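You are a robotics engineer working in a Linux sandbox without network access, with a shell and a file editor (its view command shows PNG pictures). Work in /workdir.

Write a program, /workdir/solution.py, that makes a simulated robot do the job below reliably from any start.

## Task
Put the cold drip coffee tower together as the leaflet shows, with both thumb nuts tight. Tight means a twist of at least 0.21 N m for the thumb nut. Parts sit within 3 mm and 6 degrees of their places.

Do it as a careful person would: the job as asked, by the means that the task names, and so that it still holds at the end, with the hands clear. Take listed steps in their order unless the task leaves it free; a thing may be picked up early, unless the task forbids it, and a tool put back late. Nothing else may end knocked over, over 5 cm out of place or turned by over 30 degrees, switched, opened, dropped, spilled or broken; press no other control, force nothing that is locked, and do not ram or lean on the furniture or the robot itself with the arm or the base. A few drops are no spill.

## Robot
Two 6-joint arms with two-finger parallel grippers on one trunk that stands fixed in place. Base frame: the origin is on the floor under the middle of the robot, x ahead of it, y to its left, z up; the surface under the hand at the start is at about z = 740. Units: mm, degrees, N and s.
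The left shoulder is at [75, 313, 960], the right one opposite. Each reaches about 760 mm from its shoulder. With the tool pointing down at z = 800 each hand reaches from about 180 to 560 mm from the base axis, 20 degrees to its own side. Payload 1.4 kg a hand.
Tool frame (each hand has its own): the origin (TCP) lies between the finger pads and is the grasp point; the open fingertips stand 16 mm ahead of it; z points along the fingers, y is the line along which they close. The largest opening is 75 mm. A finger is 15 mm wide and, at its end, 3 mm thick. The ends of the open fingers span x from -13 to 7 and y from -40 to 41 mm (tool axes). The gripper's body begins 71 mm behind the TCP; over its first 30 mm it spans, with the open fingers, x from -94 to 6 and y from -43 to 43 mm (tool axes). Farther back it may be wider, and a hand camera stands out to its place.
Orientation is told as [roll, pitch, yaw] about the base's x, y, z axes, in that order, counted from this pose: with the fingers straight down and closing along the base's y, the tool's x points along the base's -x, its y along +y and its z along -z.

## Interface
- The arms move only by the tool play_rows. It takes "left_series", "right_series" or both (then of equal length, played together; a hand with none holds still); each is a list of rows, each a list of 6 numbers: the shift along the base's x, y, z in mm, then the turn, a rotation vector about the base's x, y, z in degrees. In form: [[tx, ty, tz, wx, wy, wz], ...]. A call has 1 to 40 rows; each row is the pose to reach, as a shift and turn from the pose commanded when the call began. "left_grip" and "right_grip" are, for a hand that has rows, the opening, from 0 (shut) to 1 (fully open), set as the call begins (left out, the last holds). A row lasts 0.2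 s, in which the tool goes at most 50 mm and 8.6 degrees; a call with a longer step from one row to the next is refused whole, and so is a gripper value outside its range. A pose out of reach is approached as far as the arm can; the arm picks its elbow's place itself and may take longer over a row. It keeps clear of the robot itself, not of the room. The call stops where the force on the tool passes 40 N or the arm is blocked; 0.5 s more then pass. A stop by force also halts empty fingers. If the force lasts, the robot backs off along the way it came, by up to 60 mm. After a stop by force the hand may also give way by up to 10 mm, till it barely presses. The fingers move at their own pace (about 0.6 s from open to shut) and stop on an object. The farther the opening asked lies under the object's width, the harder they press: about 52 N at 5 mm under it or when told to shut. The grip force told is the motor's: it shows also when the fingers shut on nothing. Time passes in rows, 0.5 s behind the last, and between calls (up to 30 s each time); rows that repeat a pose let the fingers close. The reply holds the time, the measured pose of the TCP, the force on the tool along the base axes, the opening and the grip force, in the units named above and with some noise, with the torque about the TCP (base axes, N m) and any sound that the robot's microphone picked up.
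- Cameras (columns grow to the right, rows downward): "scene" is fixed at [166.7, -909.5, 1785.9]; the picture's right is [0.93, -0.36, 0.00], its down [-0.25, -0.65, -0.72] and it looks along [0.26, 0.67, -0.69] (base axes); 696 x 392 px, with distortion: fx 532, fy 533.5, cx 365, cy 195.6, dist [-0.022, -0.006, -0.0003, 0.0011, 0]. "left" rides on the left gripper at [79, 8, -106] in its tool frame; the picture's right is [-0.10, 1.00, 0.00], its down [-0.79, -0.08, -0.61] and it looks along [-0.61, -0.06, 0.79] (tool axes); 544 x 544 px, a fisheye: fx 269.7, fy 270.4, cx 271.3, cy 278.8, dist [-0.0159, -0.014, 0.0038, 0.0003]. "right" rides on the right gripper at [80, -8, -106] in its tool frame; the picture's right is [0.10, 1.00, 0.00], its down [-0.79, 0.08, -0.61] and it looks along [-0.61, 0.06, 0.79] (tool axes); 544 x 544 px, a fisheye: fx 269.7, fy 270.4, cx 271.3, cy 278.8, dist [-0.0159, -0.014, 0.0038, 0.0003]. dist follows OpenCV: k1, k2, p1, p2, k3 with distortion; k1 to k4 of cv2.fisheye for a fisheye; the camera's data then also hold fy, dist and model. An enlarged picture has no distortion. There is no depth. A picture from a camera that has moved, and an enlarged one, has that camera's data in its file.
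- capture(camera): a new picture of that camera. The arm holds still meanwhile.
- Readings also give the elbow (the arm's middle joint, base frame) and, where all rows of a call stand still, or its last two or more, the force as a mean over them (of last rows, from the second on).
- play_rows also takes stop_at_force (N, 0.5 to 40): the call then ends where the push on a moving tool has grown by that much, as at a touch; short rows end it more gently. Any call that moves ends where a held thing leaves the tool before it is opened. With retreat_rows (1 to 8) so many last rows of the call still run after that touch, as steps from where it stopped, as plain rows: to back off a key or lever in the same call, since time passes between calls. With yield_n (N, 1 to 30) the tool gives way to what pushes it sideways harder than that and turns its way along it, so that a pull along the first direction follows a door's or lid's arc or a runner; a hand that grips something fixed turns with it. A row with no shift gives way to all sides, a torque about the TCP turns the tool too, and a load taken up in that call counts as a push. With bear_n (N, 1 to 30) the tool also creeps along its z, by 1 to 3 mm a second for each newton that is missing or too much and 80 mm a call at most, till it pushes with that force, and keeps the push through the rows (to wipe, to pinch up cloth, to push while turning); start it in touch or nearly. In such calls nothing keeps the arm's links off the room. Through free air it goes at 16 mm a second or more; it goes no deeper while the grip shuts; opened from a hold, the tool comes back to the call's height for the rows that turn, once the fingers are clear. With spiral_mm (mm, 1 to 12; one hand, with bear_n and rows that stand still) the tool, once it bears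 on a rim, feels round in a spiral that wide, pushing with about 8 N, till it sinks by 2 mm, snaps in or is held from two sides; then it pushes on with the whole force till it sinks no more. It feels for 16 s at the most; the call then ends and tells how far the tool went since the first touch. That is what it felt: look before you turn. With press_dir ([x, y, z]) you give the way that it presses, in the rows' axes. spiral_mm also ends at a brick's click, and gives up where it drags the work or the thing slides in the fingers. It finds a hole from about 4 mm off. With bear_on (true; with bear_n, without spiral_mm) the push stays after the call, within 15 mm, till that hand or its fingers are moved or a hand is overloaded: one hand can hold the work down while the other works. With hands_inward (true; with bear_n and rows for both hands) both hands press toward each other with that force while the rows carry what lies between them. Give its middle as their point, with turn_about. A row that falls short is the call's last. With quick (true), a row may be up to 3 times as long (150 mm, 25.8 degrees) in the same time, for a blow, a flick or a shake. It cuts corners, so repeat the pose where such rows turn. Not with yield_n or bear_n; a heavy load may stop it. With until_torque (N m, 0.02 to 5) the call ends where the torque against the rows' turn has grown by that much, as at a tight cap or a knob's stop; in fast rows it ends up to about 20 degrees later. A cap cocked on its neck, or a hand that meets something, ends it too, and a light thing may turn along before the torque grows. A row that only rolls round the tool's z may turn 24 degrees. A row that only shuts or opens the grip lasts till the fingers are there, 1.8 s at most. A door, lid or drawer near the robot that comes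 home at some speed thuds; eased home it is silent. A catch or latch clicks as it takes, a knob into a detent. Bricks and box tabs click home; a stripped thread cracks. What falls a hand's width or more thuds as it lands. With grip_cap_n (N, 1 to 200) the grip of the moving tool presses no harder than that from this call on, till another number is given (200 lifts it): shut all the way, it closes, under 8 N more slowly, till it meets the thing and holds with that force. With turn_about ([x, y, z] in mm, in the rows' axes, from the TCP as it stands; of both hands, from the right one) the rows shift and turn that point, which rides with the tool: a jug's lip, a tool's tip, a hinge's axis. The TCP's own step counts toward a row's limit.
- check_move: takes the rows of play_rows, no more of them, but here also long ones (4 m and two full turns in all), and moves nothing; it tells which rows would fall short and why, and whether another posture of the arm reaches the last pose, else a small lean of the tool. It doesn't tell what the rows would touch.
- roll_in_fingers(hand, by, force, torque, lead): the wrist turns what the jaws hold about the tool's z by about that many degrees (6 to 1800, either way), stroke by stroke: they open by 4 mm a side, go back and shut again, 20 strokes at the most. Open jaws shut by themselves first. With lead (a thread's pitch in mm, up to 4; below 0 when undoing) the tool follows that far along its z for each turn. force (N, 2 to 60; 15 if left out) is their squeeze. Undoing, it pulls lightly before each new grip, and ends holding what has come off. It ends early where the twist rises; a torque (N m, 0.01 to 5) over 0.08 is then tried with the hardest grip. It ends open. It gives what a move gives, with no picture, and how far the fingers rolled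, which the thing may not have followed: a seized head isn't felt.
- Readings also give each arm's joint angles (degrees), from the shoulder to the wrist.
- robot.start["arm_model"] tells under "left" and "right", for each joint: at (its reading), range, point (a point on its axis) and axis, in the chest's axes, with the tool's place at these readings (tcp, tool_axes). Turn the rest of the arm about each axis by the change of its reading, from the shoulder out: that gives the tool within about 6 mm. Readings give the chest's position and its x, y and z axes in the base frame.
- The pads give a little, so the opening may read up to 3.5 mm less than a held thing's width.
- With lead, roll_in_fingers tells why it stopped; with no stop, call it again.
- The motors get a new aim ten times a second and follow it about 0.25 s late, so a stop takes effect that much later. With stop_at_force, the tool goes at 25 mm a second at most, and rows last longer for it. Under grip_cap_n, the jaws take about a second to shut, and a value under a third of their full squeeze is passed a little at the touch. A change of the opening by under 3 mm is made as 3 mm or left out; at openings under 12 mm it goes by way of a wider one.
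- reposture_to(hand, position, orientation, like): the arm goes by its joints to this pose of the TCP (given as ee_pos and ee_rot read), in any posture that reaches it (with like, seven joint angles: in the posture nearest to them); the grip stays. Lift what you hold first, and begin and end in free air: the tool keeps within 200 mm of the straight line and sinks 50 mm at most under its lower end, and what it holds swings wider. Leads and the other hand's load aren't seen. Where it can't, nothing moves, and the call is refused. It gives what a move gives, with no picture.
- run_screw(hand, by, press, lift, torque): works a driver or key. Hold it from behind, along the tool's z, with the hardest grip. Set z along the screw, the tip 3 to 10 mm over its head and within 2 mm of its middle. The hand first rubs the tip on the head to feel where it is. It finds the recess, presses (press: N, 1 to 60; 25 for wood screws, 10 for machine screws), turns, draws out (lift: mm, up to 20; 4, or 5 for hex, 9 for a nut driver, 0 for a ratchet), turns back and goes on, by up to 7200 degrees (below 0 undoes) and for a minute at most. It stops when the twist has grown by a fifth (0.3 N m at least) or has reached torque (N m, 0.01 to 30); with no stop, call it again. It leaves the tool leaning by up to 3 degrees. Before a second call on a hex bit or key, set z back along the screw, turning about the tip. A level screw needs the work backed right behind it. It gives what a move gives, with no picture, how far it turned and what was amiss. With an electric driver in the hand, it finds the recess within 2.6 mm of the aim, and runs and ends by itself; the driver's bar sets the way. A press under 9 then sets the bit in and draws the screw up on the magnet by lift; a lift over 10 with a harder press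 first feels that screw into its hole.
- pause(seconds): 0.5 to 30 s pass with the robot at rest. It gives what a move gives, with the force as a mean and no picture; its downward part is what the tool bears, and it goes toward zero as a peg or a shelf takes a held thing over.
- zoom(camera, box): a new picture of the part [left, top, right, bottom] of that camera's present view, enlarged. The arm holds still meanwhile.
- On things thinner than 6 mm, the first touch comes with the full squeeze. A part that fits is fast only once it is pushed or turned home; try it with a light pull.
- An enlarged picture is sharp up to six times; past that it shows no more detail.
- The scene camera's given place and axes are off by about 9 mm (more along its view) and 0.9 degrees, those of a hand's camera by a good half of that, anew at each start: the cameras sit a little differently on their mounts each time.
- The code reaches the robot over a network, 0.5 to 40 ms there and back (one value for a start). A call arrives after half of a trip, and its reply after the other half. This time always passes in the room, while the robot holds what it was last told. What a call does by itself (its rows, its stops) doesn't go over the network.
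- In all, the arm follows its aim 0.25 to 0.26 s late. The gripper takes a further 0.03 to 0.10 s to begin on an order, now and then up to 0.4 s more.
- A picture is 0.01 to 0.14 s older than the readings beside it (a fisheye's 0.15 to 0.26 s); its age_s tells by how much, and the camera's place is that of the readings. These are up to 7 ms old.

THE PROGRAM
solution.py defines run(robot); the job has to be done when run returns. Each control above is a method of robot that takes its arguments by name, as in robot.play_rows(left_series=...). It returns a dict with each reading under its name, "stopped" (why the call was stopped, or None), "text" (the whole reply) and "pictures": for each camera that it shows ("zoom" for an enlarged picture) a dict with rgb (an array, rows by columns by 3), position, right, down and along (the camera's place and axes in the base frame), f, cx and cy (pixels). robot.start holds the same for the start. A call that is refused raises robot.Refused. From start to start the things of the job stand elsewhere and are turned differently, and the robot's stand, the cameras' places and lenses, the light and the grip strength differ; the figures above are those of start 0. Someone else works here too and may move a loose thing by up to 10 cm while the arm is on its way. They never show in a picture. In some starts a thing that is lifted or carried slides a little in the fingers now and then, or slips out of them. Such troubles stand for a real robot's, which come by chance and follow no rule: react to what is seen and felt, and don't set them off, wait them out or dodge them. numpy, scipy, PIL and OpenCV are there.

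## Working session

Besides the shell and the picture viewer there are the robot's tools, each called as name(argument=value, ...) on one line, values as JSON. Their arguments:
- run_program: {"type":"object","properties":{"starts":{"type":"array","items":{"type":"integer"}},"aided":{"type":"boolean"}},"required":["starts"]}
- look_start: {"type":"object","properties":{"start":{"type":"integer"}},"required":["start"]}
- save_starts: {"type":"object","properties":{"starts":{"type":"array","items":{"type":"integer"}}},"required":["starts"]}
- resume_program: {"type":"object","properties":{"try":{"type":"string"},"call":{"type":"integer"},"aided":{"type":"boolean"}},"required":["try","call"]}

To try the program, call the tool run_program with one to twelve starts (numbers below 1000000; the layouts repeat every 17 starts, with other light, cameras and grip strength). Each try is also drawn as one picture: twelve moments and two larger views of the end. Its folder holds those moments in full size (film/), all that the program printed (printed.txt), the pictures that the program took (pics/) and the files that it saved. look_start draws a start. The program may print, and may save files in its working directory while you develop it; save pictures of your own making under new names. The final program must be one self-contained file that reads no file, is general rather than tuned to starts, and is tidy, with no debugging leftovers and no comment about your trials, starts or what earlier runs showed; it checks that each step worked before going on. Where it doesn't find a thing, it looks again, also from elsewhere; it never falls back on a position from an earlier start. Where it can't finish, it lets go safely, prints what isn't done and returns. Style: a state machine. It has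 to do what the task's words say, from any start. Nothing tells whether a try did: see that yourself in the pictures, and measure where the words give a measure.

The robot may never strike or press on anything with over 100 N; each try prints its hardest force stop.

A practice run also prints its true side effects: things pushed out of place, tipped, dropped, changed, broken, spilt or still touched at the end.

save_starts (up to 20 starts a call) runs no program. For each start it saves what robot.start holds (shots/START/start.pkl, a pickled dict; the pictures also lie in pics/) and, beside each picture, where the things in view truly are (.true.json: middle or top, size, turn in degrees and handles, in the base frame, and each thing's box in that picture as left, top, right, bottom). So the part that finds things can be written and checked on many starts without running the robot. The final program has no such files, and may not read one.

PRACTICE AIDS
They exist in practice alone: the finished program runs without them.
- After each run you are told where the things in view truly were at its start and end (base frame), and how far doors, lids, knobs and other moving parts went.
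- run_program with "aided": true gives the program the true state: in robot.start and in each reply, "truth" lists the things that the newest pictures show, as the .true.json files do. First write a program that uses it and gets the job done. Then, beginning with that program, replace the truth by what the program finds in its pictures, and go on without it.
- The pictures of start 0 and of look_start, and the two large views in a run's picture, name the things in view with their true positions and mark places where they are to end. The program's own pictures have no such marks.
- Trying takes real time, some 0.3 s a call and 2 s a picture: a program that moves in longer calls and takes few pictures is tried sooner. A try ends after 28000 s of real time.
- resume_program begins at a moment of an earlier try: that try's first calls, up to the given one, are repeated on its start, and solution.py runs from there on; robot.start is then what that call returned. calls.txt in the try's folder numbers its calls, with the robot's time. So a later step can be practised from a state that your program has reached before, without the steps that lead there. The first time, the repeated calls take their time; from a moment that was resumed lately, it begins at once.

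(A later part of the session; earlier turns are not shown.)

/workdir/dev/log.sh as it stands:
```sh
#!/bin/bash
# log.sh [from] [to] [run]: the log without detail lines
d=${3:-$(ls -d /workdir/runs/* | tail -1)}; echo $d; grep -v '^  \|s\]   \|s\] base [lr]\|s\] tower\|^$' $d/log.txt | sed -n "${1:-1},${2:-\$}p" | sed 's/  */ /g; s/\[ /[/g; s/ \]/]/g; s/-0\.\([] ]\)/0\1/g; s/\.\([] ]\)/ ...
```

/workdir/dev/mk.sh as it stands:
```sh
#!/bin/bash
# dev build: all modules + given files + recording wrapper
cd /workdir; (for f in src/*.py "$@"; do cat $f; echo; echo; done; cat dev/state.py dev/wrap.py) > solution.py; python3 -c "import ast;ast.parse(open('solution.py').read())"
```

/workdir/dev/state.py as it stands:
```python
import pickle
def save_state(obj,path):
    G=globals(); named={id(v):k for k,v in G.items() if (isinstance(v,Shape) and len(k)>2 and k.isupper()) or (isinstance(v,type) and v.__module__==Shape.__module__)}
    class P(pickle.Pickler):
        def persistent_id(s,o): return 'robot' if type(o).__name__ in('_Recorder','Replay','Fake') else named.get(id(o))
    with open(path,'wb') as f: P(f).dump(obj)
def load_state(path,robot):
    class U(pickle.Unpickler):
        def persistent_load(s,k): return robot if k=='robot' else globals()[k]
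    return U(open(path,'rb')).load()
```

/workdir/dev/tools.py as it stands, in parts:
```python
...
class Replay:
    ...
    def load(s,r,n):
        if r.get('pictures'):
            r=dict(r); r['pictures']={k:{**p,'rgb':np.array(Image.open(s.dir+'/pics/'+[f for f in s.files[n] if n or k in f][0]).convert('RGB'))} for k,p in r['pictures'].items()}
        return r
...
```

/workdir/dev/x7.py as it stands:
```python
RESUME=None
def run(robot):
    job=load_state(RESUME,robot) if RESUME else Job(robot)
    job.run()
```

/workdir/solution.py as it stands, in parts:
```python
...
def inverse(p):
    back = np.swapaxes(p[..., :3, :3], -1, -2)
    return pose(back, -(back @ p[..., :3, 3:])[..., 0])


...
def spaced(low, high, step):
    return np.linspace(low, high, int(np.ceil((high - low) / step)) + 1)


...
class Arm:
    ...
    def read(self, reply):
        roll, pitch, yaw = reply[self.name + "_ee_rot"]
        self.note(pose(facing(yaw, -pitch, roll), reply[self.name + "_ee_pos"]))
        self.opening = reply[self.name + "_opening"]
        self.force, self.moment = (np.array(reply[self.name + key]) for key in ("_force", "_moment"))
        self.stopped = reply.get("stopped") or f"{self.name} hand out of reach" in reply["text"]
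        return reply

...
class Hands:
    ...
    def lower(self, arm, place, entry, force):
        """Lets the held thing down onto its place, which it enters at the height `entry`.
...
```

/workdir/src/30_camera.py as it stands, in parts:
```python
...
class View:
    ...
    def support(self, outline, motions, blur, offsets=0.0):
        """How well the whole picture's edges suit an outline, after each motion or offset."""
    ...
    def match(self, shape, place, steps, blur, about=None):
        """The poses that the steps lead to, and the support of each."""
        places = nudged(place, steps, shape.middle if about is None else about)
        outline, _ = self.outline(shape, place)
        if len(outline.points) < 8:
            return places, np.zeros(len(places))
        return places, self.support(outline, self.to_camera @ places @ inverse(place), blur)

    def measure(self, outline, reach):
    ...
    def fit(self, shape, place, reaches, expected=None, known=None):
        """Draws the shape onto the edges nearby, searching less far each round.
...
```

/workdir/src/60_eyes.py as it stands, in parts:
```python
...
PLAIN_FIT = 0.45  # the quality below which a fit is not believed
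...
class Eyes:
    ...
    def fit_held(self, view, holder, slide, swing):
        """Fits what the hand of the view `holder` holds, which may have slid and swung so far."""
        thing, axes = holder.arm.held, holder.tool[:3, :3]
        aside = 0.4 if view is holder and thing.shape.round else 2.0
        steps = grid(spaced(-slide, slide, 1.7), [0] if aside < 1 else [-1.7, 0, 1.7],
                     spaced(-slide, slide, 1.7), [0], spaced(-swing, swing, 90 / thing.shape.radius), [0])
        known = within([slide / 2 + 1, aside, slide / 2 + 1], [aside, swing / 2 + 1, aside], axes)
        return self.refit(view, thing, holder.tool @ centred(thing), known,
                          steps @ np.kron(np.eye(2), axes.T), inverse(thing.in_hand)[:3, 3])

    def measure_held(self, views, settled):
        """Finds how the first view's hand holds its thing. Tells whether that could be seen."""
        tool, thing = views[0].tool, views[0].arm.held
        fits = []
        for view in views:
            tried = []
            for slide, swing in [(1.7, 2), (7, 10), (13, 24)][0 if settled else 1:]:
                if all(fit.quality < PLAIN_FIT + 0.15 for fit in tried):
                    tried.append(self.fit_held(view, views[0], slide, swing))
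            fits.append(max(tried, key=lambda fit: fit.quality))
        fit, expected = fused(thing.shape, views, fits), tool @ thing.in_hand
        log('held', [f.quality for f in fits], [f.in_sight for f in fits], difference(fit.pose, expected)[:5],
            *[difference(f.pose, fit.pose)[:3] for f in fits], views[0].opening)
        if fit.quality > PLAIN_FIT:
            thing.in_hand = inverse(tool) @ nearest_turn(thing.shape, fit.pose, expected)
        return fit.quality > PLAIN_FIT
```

```bash
cd /workdir; sed -n '/416 326s. -- TAKE/,/Traceback/p' runs/032_start1/log.txt | cut -c1-220; cat dev/see.py; cat dev/tools.py; cat dev/lib.py
```

```text
[416 326s] -- TAKE
[416 326s] move shelf 5.03 [573.7 315.2 756.2] 0.3 to [329.6   9.  848. ] 0.0 False
[420 332s] take shelf left pitch 22.0 0.82 1.0 [ 1.7  2.3 -2.1  0.2 -0.1 -0.4] [ 4.2 57.7 66.5 42.7 21.1 54.8]
[423 341s] gripped 27.4 [ 0.8  0.6  1.1 -0.2 -0.   0. ] [ 0.1 -0.5  1.   0.  -0.2  0.1]
[424 344s] -- LINE_UP
[434 359s] tower right 0.73 0.85 [-0.7 -0.3  1.   0.2  0.1 -0.2]
[434 359s] base right 0.73 0.85 [329.2   9.1  88.7] [-0.2 -0.5  0.6  0.1  0.2 -0.1]
[438 359s] tower left 0.65 0.79 [ 0.7 -0.3  1.6 -0.5  0.2  0. ]
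[438 359s] base left 0.65 0.79 [328.9   8.6  88.7] [ 0.7  0.4  0.3 -0.3  0.3  0. ]
[440 359s] held [0.79, 0.74] [0.78, 0.88] [-1.5 -0.7 -0.7  0.2  0. ] [-0.8  0.5  1. ] [-0.9 -0.5 -0.1] 27.8
[440 359s] line up [ -2.1  -0.7 -19.9  -0.7   0.1  -0.7]
[449 367s] tower right 0.74 0.76 [ 0.   0.   0.4  0.1  0.2 -0.1]
[449 367s] base right 0.74 0.76 [328.8   8.7  88.7] [ 0.2 -0.1  0.2  0.1  0.2 -0. ]
[453 367s] tower left 0.67 0.71 [ 0.3  0.4 -0.9 -0.2  0.1 -0.1]
[453 367s] base left 0.67 0.71 [328.6   8.9  88.7] [ 0.2  0.5 -0.5 -0.2  0.  -0.1]
[456 367s] Traceback (most recent call last):
# see.py x.py run from to [size]: replays and shows the refits
exec(open('dev/lib.py').read()); exec(open(sys.argv[1]).read())
ONLY=os.environ.get('ONLY'); lo,hi,size=(list(map(int,sys.argv[3:]))+[330])[:3]; rp=replay_from(sys.argv[2],lo); ims=[]; _r=Eyes.refit
def refit(self,view,thing,*a,**k):
    f=_r(self,view,thing,*a,**k); views=[view]
    if lo<=(rp.i+rp.first)<=hi:
        S=self.frame if thing is self.base else thing.shape
        if not ONLY or ONLY in S.name: ims.extend(label(crop(view,S,f.pose,size),f'{(rp.i+rp.first)} {S.name} {f.quality:.2f} {view.arm.name}') for view in views)
    if (rp.i+rp.first)>hi: raise EOFError
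    return f
Eyes.refit=refit
try: run(rp)
except Exception as e: print(repr(e))
sheet(ims,1320//size)
from PIL import Image
import pickle,time,json,os
np.set_printoptions(precision=2,suppress=True,linewidth=200)
def draw(view,pic,items,scale=1,gamma=.8):
    im=cv2.resize((255*(pic.rgb/255.)**gamma).astype(np.uint8),None,fx=scale,fy=scale,interpolation=cv2.INTER_CUBIC)
    for shape,X in items:
        o,_=view.outline(shape,X)
        if len(o.points)==0: continue
        u=(pic.project(apply(view.to_camera,o.points))+.5)*scale-.5
        for p,w in zip(u,o.weight):
            if np.abs(p).max()<5000: cv2.circle(im,(int(p[0]*16),int(p[1]*16)),14,(0,255,0) if w>.6 else (255,0,255),-1,cv2.LINE_AA,4)
    return im
def crop(view,shape,X,size=300,pts=None):
    C=apply(view.to_camera,apply(X,shape.skin if pts is None else pts))
    p=max(view.pictures,key=lambda p:p.shows(p.project(C)).mean()**4*p.focal[0])
    u=p.project(C); u=u[p.shows(u,-60)] if p.shows(u,-60).any() else u; h=(u.max(0)-u.min(0)).max()*.6+3; k=max(1,min(5,int(size/h/2+1))); c=(u.min(0)+u.max(0))/2*k
    return cv2.resize(cv2.getRectSubPix(draw(view,p,[(shape,X)],k),(int(2*h*k),)*2,tuple(c)),(size,size),interpolation=cv2.INTER_AREA)[::-1,::-1].copy()
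def label(im,t): cv2.putText(im,t,(3,14),0,.45,(0,0,0),3); cv2.putText(im,t,(3,14),0,.45,(255,255,0),1); return im
def sheet(ims,cols,path='/workdir/dev/m.png'):
    ims=list(ims)+[ims[0]*0]*(-len(ims)%cols)
    Image.fromarray(np.vstack([np.hstack(ims[i:i+cols]) for i in range(0,len(ims),cols)])).save(path)
class Fake:
    class Refused(Exception): pass
    def __init__(s,start): s.start=start
def reading(hand,M,opening=75):
    e=Rotation.from_matrix(M[:3,:3]@np.diag([-1.,1,-1])).as_euler('xyz',degrees=True)
    return {hand+'_ee_pos':M[:3,3],hand+'_ee_rot':e,hand+'_opening':opening,hand+'_force':[0,0,0]}
class Replay:
    """gives back a recorded try's replies in order"""
    class Refused(Exception): pass
    def __init__(s,run):
        s.dir=f'/workdir/runs/{run}'; st,s.calls=pickle.load(open(s.dir+'/calls.pkl','rb')); s.i=0
        s.files={}
        for f in sorted(os.listdir(s.dir+'/pics')):
            if f.endswith('.png'): s.files.setdefault(int(f.split('_')[0]),[]).append(f)
        s.files=dict(zip([0]*bool(st.get('pictures'))+[i+1 for i,c in enumerate(s.calls) if not isinstance(c[2],str) and c[2].get('pictures')],s.files.values()))
        s.start=s.load(st,0)
    def load(s,r,n):
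        if r.get('pictures'):
            r=dict(r); r['pictures']={k:{**p,'rgb':np.array(Image.open(s.dir+'/pics/'+[f for f in s.files[n] if n or k in f][0]).convert('RGB'))} for k,p in r['pictures'].items()}
        return r
    def __getattr__(s,name):
        def call(**kw):
            if s.i>=len(s.calls): raise EOFError
            n,k,r=s.calls[s.i]; s.i+=1
            assert n==name,(s.i,n,name)
            if isinstance(r,str): raise s.Refused(r)
            return s.load(r,s.i)
        return call
def log(*a): pass
NAMES={'dripper base':BASE,'dripper shelf':SHELF,'pillar sleeve':SLEEVE,'thumb nut':NUT,'small carafe':CARAFE,'filter cup':CUP,'dripper tank':TANK,'coffee sieve':SIEVE,'knobbed lid':LID}
def truth_of(layout):
    T={}
    for c in ['scene','left','right']:
        for t in json.load(open(f'/workdir/shots/{layout%17}/pics/000_{c}.true.json'))['things']: T[(t['name'],tuple(t['centre']))]=t
    return list(T.values())
def true_pose(t):
    if 'board' in t['name']: return BOARD,shift(*t['centre'][:2],740)@spin(t['yaw'])
    S=NAMES[t['name']]; return S,shift(t['centre'])@spin(t['yaw'])@shift(0,0,-S.height/2)
def start_view(s,hand):
    st=pickle.load(open(f'/workdir/shots/{s}/start.pkl','rb')); rb=Fake(st); rb.capture=lambda camera:st
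    def zoom(**k): raise rb.Refused()
    rb.zoom=zoom
    return View(Arm(rb,hand))
exec(open('/workdir/dev/state.py').read())
def checkpoint(o): pass

def replay_from(run_,call):
    """Replay of a run from its last checkpoint at or before the call; sets RESUME"""
    global RESUME
    d='/workdir/runs/'+run_; rp=Replay(run_); rp.first=0; RESUME=None
    if os.path.exists(d+'/from.txt'): RESUME=open(d+'/from.txt').read(); rp.first=int(RESUME.split('_')[-1][:-4])
    ns=[n for n in (int(f[6:-4]) for f in os.listdir(d) if f.startswith('state_')) if n<=call]
    if ns: RESUME=f'{d}/state_{max(ns)}.pkl'; rp.i=max(ns)-rp.first
    return rp
import glob,pickle,json,sys,time,os
for _f in sorted(glob.glob('/workdir/src/*.py')): exec(compile(open(_f).read(),_f,'exec'))
exec(compile(open('/workdir/dev/tools.py').read(),'tools','exec'))
```

```bash
cd /workdir; export OMP_NUM_THREADS=1 OPENBLAS_NUM_THREADS=1; ONLY=shelf python3 dev/see.py dev/x7.py 032_start1 430 457 440; python3 - <<'E'
import pickle
st,calls=pickle.load(open('/workdir/runs/032_start1/calls.pkl','rb'))
for i in range(438,456):
    n,k,r=calls[i]
    print(i+1,n,{a:(b[-1] if isinstance(b,list) and a.endswith('series') else b) for a,b in k.items()}, r.get('left_ee_pos'), r.get('left_opening'), r.get('t'))
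E
```

```text
error("OpenCV(4.12.0) /io/opencv/modules/imgproc/src/imgwarp.cpp:1713: error: (-215:Assertion failed) dst.cols < SHRT_MAX && dst.rows < SHRT_MAX && src.cols < SHRT_MAX && src.rows < SHRT_MAX in function 'remap'\n")
439 zoom {'camera': 'left', 'box': [130, 113, 450, 323]} None None None
440 zoom {'camera': 'right', 'box': [152, 186, 335, 246]} None None None
441 play_rows {'left_series': [-2.273, -0.814, -19.778, -0.859, 0.229, -0.815]} [316.8, 5.5, 990.1] 28.1 361.9
442 play_rows {'left_series': [0.751, -0.17, 3.464, -0.376, -0.114, -0.105]} [316.4, 3.1, 995.5] 28.1 362.8
443 play_rows {'left_series': [1.649, 3.077, -2.338, 0.188, 0.21, 0.243]} [317.4, 7.8, 993.3] 28.1 364.0
444 play_rows {'left_series': [0.537, -1.835, -0.117, -0.242, -0.116, -0.164]} [318.9, 6.0, 994.0] 28.1 365.0
445 play_rows {'left_series': [-0.986, -0.135, -0.748, 0.119, 0.112, -0.202]} [317.4, 3.8, 992.7] 28.1 366.6
446 capture {'camera': 'right'} None None None
447 zoom {'camera': 'right', 'box': [181, 0, 357, 88]} None None None
448 zoom {'camera': 'right', 'box': [188, 80, 230, 192]} None None None
449 zoom {'camera': 'right', 'box': [284, 132, 318, 221]} None None None
450 capture {'camera': 'left'} None None None
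451 zoom {'camera': 'left', 'box': [164, 9, 365, 171]} None None None
452 zoom {'camera': 'left', 'box': [175, 187, 215, 292]} None None None
453 zoom {'camera': 'left', 'box': [337, 95, 408, 192]} None None None
454 zoom {'camera': 'left', 'box': [130, 112, 450, 323]} None None None
455 zoom {'camera': 'right', 'box': [153, 160, 335, 228]} None None None
456 zoom {'camera': 'right', 'box': [153, 160, 335, 228]} None None None
```

View /workdir/dev/m.png

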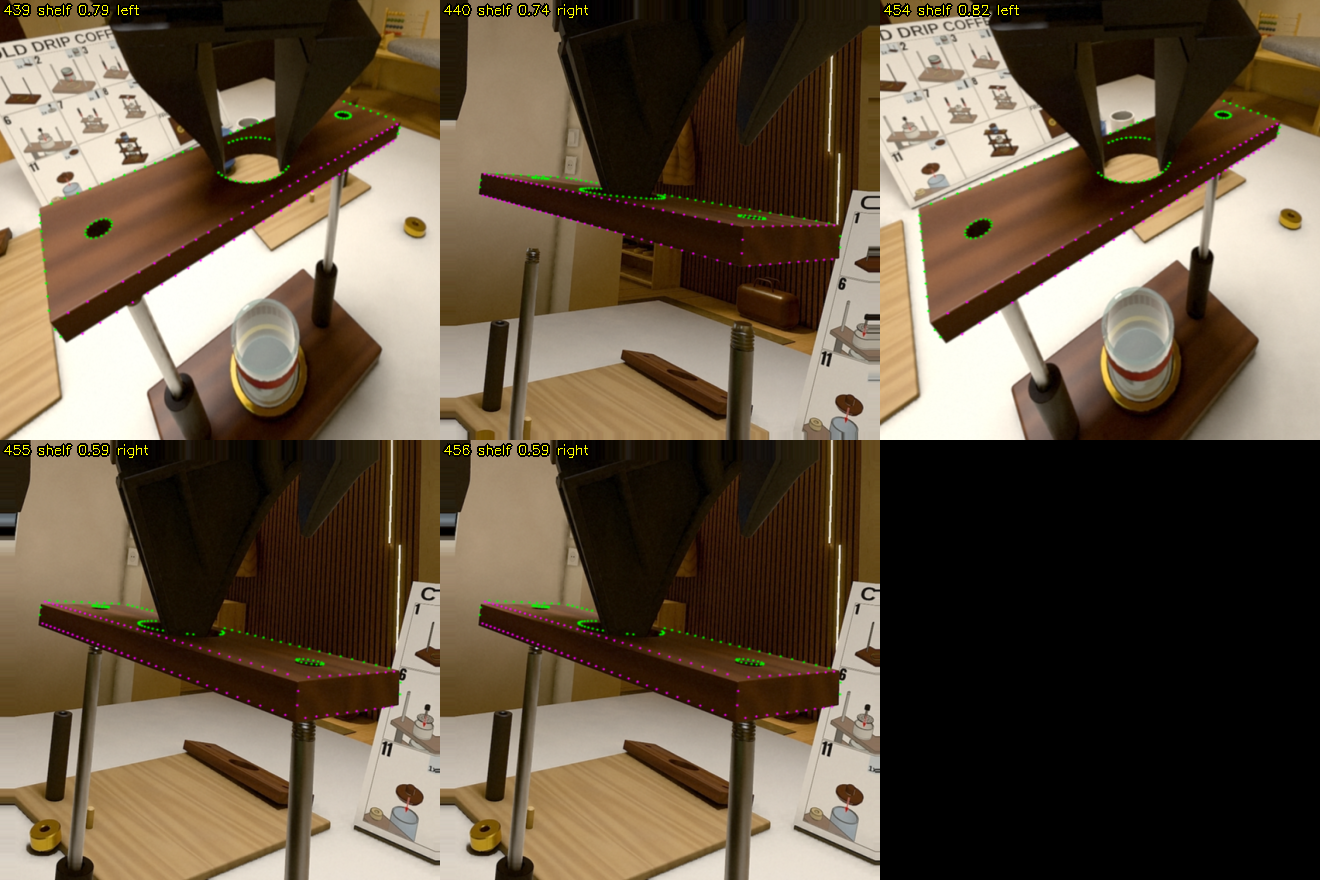

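```bash
cd /workdir; python3 - <<'E'
import re
def sub(f,a,b):
    s=open(f).read(); assert s.count(a)==1,(f,a,s.count(a)); open(f,'w').write(s.replace(a,b))
sub('src/30_camera.py','''        return places, self.support(outline, self.to_camera @ places @ inverse(place), blur)
''','''        motions = np.array_split(self.to_camera @ places @ inverse(place), len(places) // 4000 + 1)
        return places, np.concatenate([self.support(outline, some, blur) for some in motions])
''')
sub('src/60_eyes.py','''            for slide, swing in [(1.7, 2), (7, 10), (13, 24)][0 if settled else 1:]:
                if all(fit.quality < PLAIN_FIT + 0.15 for fit in tried):
''','''            enough = PLAIN_FIT + (0.05 if fits and fits[0].quality > PLAIN_FIT + 0.2 else 0.15)
            for slide, swing in [(1.7, 2), (7, 10), (13, 24)][0 if settled else 1:]:
                if all(fit.quality < enough for fit in tried):
''')
sub('src/60_eyes.py','''spaced(-swing, swing, 90 / thing.shape.radius), [0])''','''spaced(-swing, swing, max(90 / thing.shape.radius, swing / 12)), [0])''')
E
cat > dev/final.py <<'E'
# final.py [out]: the self-contained program without the development lines
import ast,glob,sys,re
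src='\n\n'.join(open(f).read().rstrip('\n')+'\n' for f in sorted(glob.glob('/workdir/src/*.py')))
lines=src.split('\n'); drop=set()
for n in ast.walk(ast.parse(src)):
    if isinstance(n,ast.Expr) and isinstance(n.value,ast.Call) and getattr(n.value.func,'id','') in('log','checkpoint'):
        drop|=set(range(n.lineno-1,n.end_lineno))
drop|={i for i,l in enumerate(lines) if l.endswith('# dev')}
out='\n'.join(l for i,l in enumerate(lines) if i not in drop)
tree=ast.parse(out)
for f in ast.walk(tree):
    if isinstance(f,ast.FunctionDef):
        st={n.id for n in ast.walk(f) if isinstance(n,ast.Name) and isinstance(n.ctx,ast.Store)}
        ld={n.id for n in ast.walk(f) if isinstance(n,ast.Name) and isinstance(n.ctx,ast.Load)}
        if st-ld-{'_'}: print('unused in',f.name,st-ld-{'_'})
        ar={a.arg for a in f.args.args}-ld-{'self'}
        if ar: print('unused argument in',f.name,ar)
import builtins
loads={n.id for n in ast.walk(tree) if isinstance(n,ast.Name) and isinstance(n.ctx,ast.Load)}
attrs={n.attr for n in ast.walk(tree) if isinstance(n,ast.Attribute) and isinstance(n.ctx,ast.Load)}
defs={n.id for n in ast.walk(tree) if isinstance(n,ast.Name) and isinstance(n.ctx,ast.Store)}|{n.name for n in ast.walk(tree) if isinstance(n,(ast.FunctionDef,ast.ClassDef,ast.ExceptHandler))}|{n.arg for n in ast.walk(tree) if isinstance(n,ast.arg)}|{(a.asname or a.name) for n in ast.walk(tree) if isinstance(n,(ast.Import,ast.ImportFrom)) for a in n.names}
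print('undefined',loads-defs-set(dir(builtins)))
states={a.lower() for a in attrs}
print('never used',{n.name for n in ast.walk(tree) if isinstance(n,(ast.FunctionDef,ast.ClassDef))}-loads-attrs-states-{'__init__','run'},
      {t.id for n in tree.body if isinstance(n,ast.Assign) for t in ast.walk(n) if isinstance(t,ast.Name) and isinstance(t.ctx,ast.Store)}-loads,
      {(a.asname or a.name) for n in tree.body if isinstance(n,(ast.Import,ast.ImportFrom)) for a in n.names}-loads,
      {n.attr for n in ast.walk(tree) if isinstance(n,ast.Attribute) and isinstance(n.ctx,ast.Store)}-attrs)
print(len(out.split('\n')),'lines;',sum(len(l)>110 for l in out.split('\n')),'over 110')
open(sys.argv[1] if len(sys.argv)>1 else '/workdir/solution.py','w').write(out)
E
python3 dev/final.py /tmp/final.py; dev/mk.sh dev/x7.py
```

```text
unused in search {'merit'}
unused in take {'before'}
unused in pull {'cost'}
undefined set()
never used set() set() set() {'force'}
2655 lines; 4 over 110
```

run_program(starts=[1,6])

```text
start 1: the program ran to its end; ended at 629 s after 835 calls; force stops 0; side effects: none; picture: runs/033_start1/film.png
truly, at the start (base frame, mm): dripper base middle [477.0, 40.0, 853.0], turned -44.0 degrees; pillar sleeve middle [470.0, 350.0, 791.0], turned -90.0 degrees; pillar sleeve middle [449.0, -272.0, 791.0], turned -94.0 degrees; dripper shelf middle [707.0, 300.0, 754.0], turned 84.0 degrees; pillar sleeve middle [470.0, 280.0, 791.0], turned -90.0 degrees; pillar sleeve middle [454.0, -202.0, 791.0], turned -94.0 degrees; dripper shelf middle [574.0, 310.0, 754.0], turned -113.0 degrees; small carafe middle [518.0, -188.0, 781.0], turned -162.0 degrees; filter cup middle [667.0, -235.0, 776.0], turned 94.0 degrees; coffee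 sieve middle [620.0, -321.0, 772.0], turned 103.0 degrees; dripper tank middle [627.0, -136.0, 789.0], turned 4.0 degrees; knobbed lid middle [537.0, -309.0, 763.0], turned 101.0 degrees; thumb nut middle [425.0, 281.0, 750.0], turned -115.0 degrees; thumb nut middle [432.0, -138.0, 756.0], turned -94.0 degrees; dripper frame board middle [570.0, 280.0, 753.0], turned -90.0 degrees; tea towel middle [152.0, -800.0, 880.0], its own corners [[-63.0, -642.0, 880.0], [-66.0, -942.0, 881.0], [357.0, -951.0, 880.0], [359.0, -651.0, 880.0]], 100% lying open
truly, at the end (base frame, mm): dripper base middle [311.0, 7.0, 853.0], turned -85.0 degrees; pillar sleeve middle [305.0, 79.0, 903.0], turned -153.0 degrees; pillar sleeve middle [318.0, -64.0, 903.0], turned -51.0 degrees; dripper shelf middle [782.0, 312.0, 746.0], turned 100.0 degrees; pillar sleeve middle [305.0, 79.0, 805.0], turned 162.0 degrees; pillar sleeve middle [318.0, -64.0, 805.0], turned -4.0 degrees; dripper shelf middle [312.0, 7.0, 854.0], turned -85.0 degrees; small carafe middle [313.0, 8.0, 795.0], turned -149.0 degrees; filter cup middle [313.0, 8.0, 866.0], turned 116.0 degrees; coffee sieve middle [314.0, 8.0, 888.0], turned 143.0 degrees; dripper tank middle [627.0, -136.0, 789.0], turned 4.0 degrees; knobbed lid middle [537.0, -309.0, 763.0], turned 101.0 degrees; thumb nut middle [425.0, 281.0, 750.0], turned -115.0 degrees; thumb nut middle [323.0, -275.0, 748.0], turned -159.0 degrees; dripper frame board middle [570.0, 280.0, 753.0], turned -90.0 degrees; dripper cup board middle [554.0, -210.0, 753.0], turned -94.0 degrees
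Not done: shelf (it is out of reach)
Not done: thumb nut (it is out of reach)
Not done: thumb nut (it is out of reach)
Not done: tank (it is out of reach)
Not done: lid (it is out of reach)

start 6: the program ran to its end; ended at 555 s after 638 calls; force stops 0; side effects: none; picture: runs/033_start6/film.png
truly, at the start (base frame, mm): dripper base middle [502.0, 39.0, 853.0], turned -77.0 degrees; pillar sleeve middle [496.0, 354.0, 791.0], turned -86.0 degrees; pillar sleeve middle [471.0, -277.0, 791.0], turned -89.0 degrees; dripper shelf middle [695.0, 296.0, 754.0], turned -84.0 degrees; pillar sleeve middle [501.0, 284.0, 791.0], turned -86.0 degrees; pillar sleeve middle [470.0, -207.0, 791.0], turned -89.0 degrees; dripper shelf middle [596.0, 343.0, 754.0], turned 77.0 degrees; small carafe middle [526.0, -140.0, 781.0], turned -127.0 degrees; filter cup middle [659.0, -233.0, 776.0], turned 145.0 degrees; coffee sieve middle [559.0, -329.0, 769.0], turned -74.0 degrees; dripper tank middle [701.0, -99.0, 789.0], turned 158.0 degrees; knobbed lid middle [535.0, -247.0, 763.0], turned 5.0 degrees; thumb nut middle [453.0, 316.0, 751.0], turned 33.0 degrees; thumb nut middle [454.0, -166.0, 756.0], turned 100.0 degrees; tea towel middle [152.0, -800.0, 880.0], its own corners [[-63.0, -642.0, 880.0], [-66.0, -942.0, 881.0], [357.0, -951.0, 880.0], [359.0, -651.0, 880.0]], 100% lying open; dripper cup board middle [570.0, -206.0, 753.0], turned -89.0 degrees
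truly, at the end (base frame, mm): dripper base middle [287.0, 64.0, 853.0], turned -128.0 degrees; pillar sleeve middle [497.0, 354.0, 791.0], turned -86.0 degrees; pillar sleeve middle [471.0, -277.0, 791.0], turned -89.0 degrees; dripper shelf middle [696.0, 296.0, 754.0], turned -84.0 degrees; pillar sleeve middle [331.0, 121.0, 805.0], turned 139.0 degrees; pillar sleeve middle [242.0, 8.0, 805.0], turned -36.0 degrees; dripper shelf middle [287.0, 65.0, 854.0], turned 52.0 degrees; small carafe middle [286.0, 66.0, 795.0], turned 180.0 degrees; filter cup middle [507.0, 16.0, 768.0], turned -172.0 degrees; coffee sieve middle [559.0, -329.0, 769.0], turned -74.0 degrees; dripper tank middle [701.0, -99.0, 789.0], turned 158.0 degrees; knobbed lid middle [535.0, -247.0, 763.0], turned 5.0 degrees; thumb nut middle [453.0, 316.0, 751.0], turned 33.0 degrees; thumb nut middle [454.0, -166.0, 756.0], turned 100.0 degrees; dripper frame board middle [601.0, 290.0, 753.0], turned -86.0 degrees; dripper cup board middle [570.0, -206.0, 753.0], turned -89.0 degrees
Not done: filter cup (the base is not to be seen)
Not done: sieve (the base is not to be seen)
Not done: sleeve (the base is not to be seen)
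Not done: sleeve (the base is not to be seen)
Not done: shelf (the base is not to be seen)
Not done: thumb nut (the base is not to be seen)
Not done: thumb nut (the base is not to be seen)
Not done: tank (the base is not to be seen)
Not done: lid (the base is not to be seen)
```

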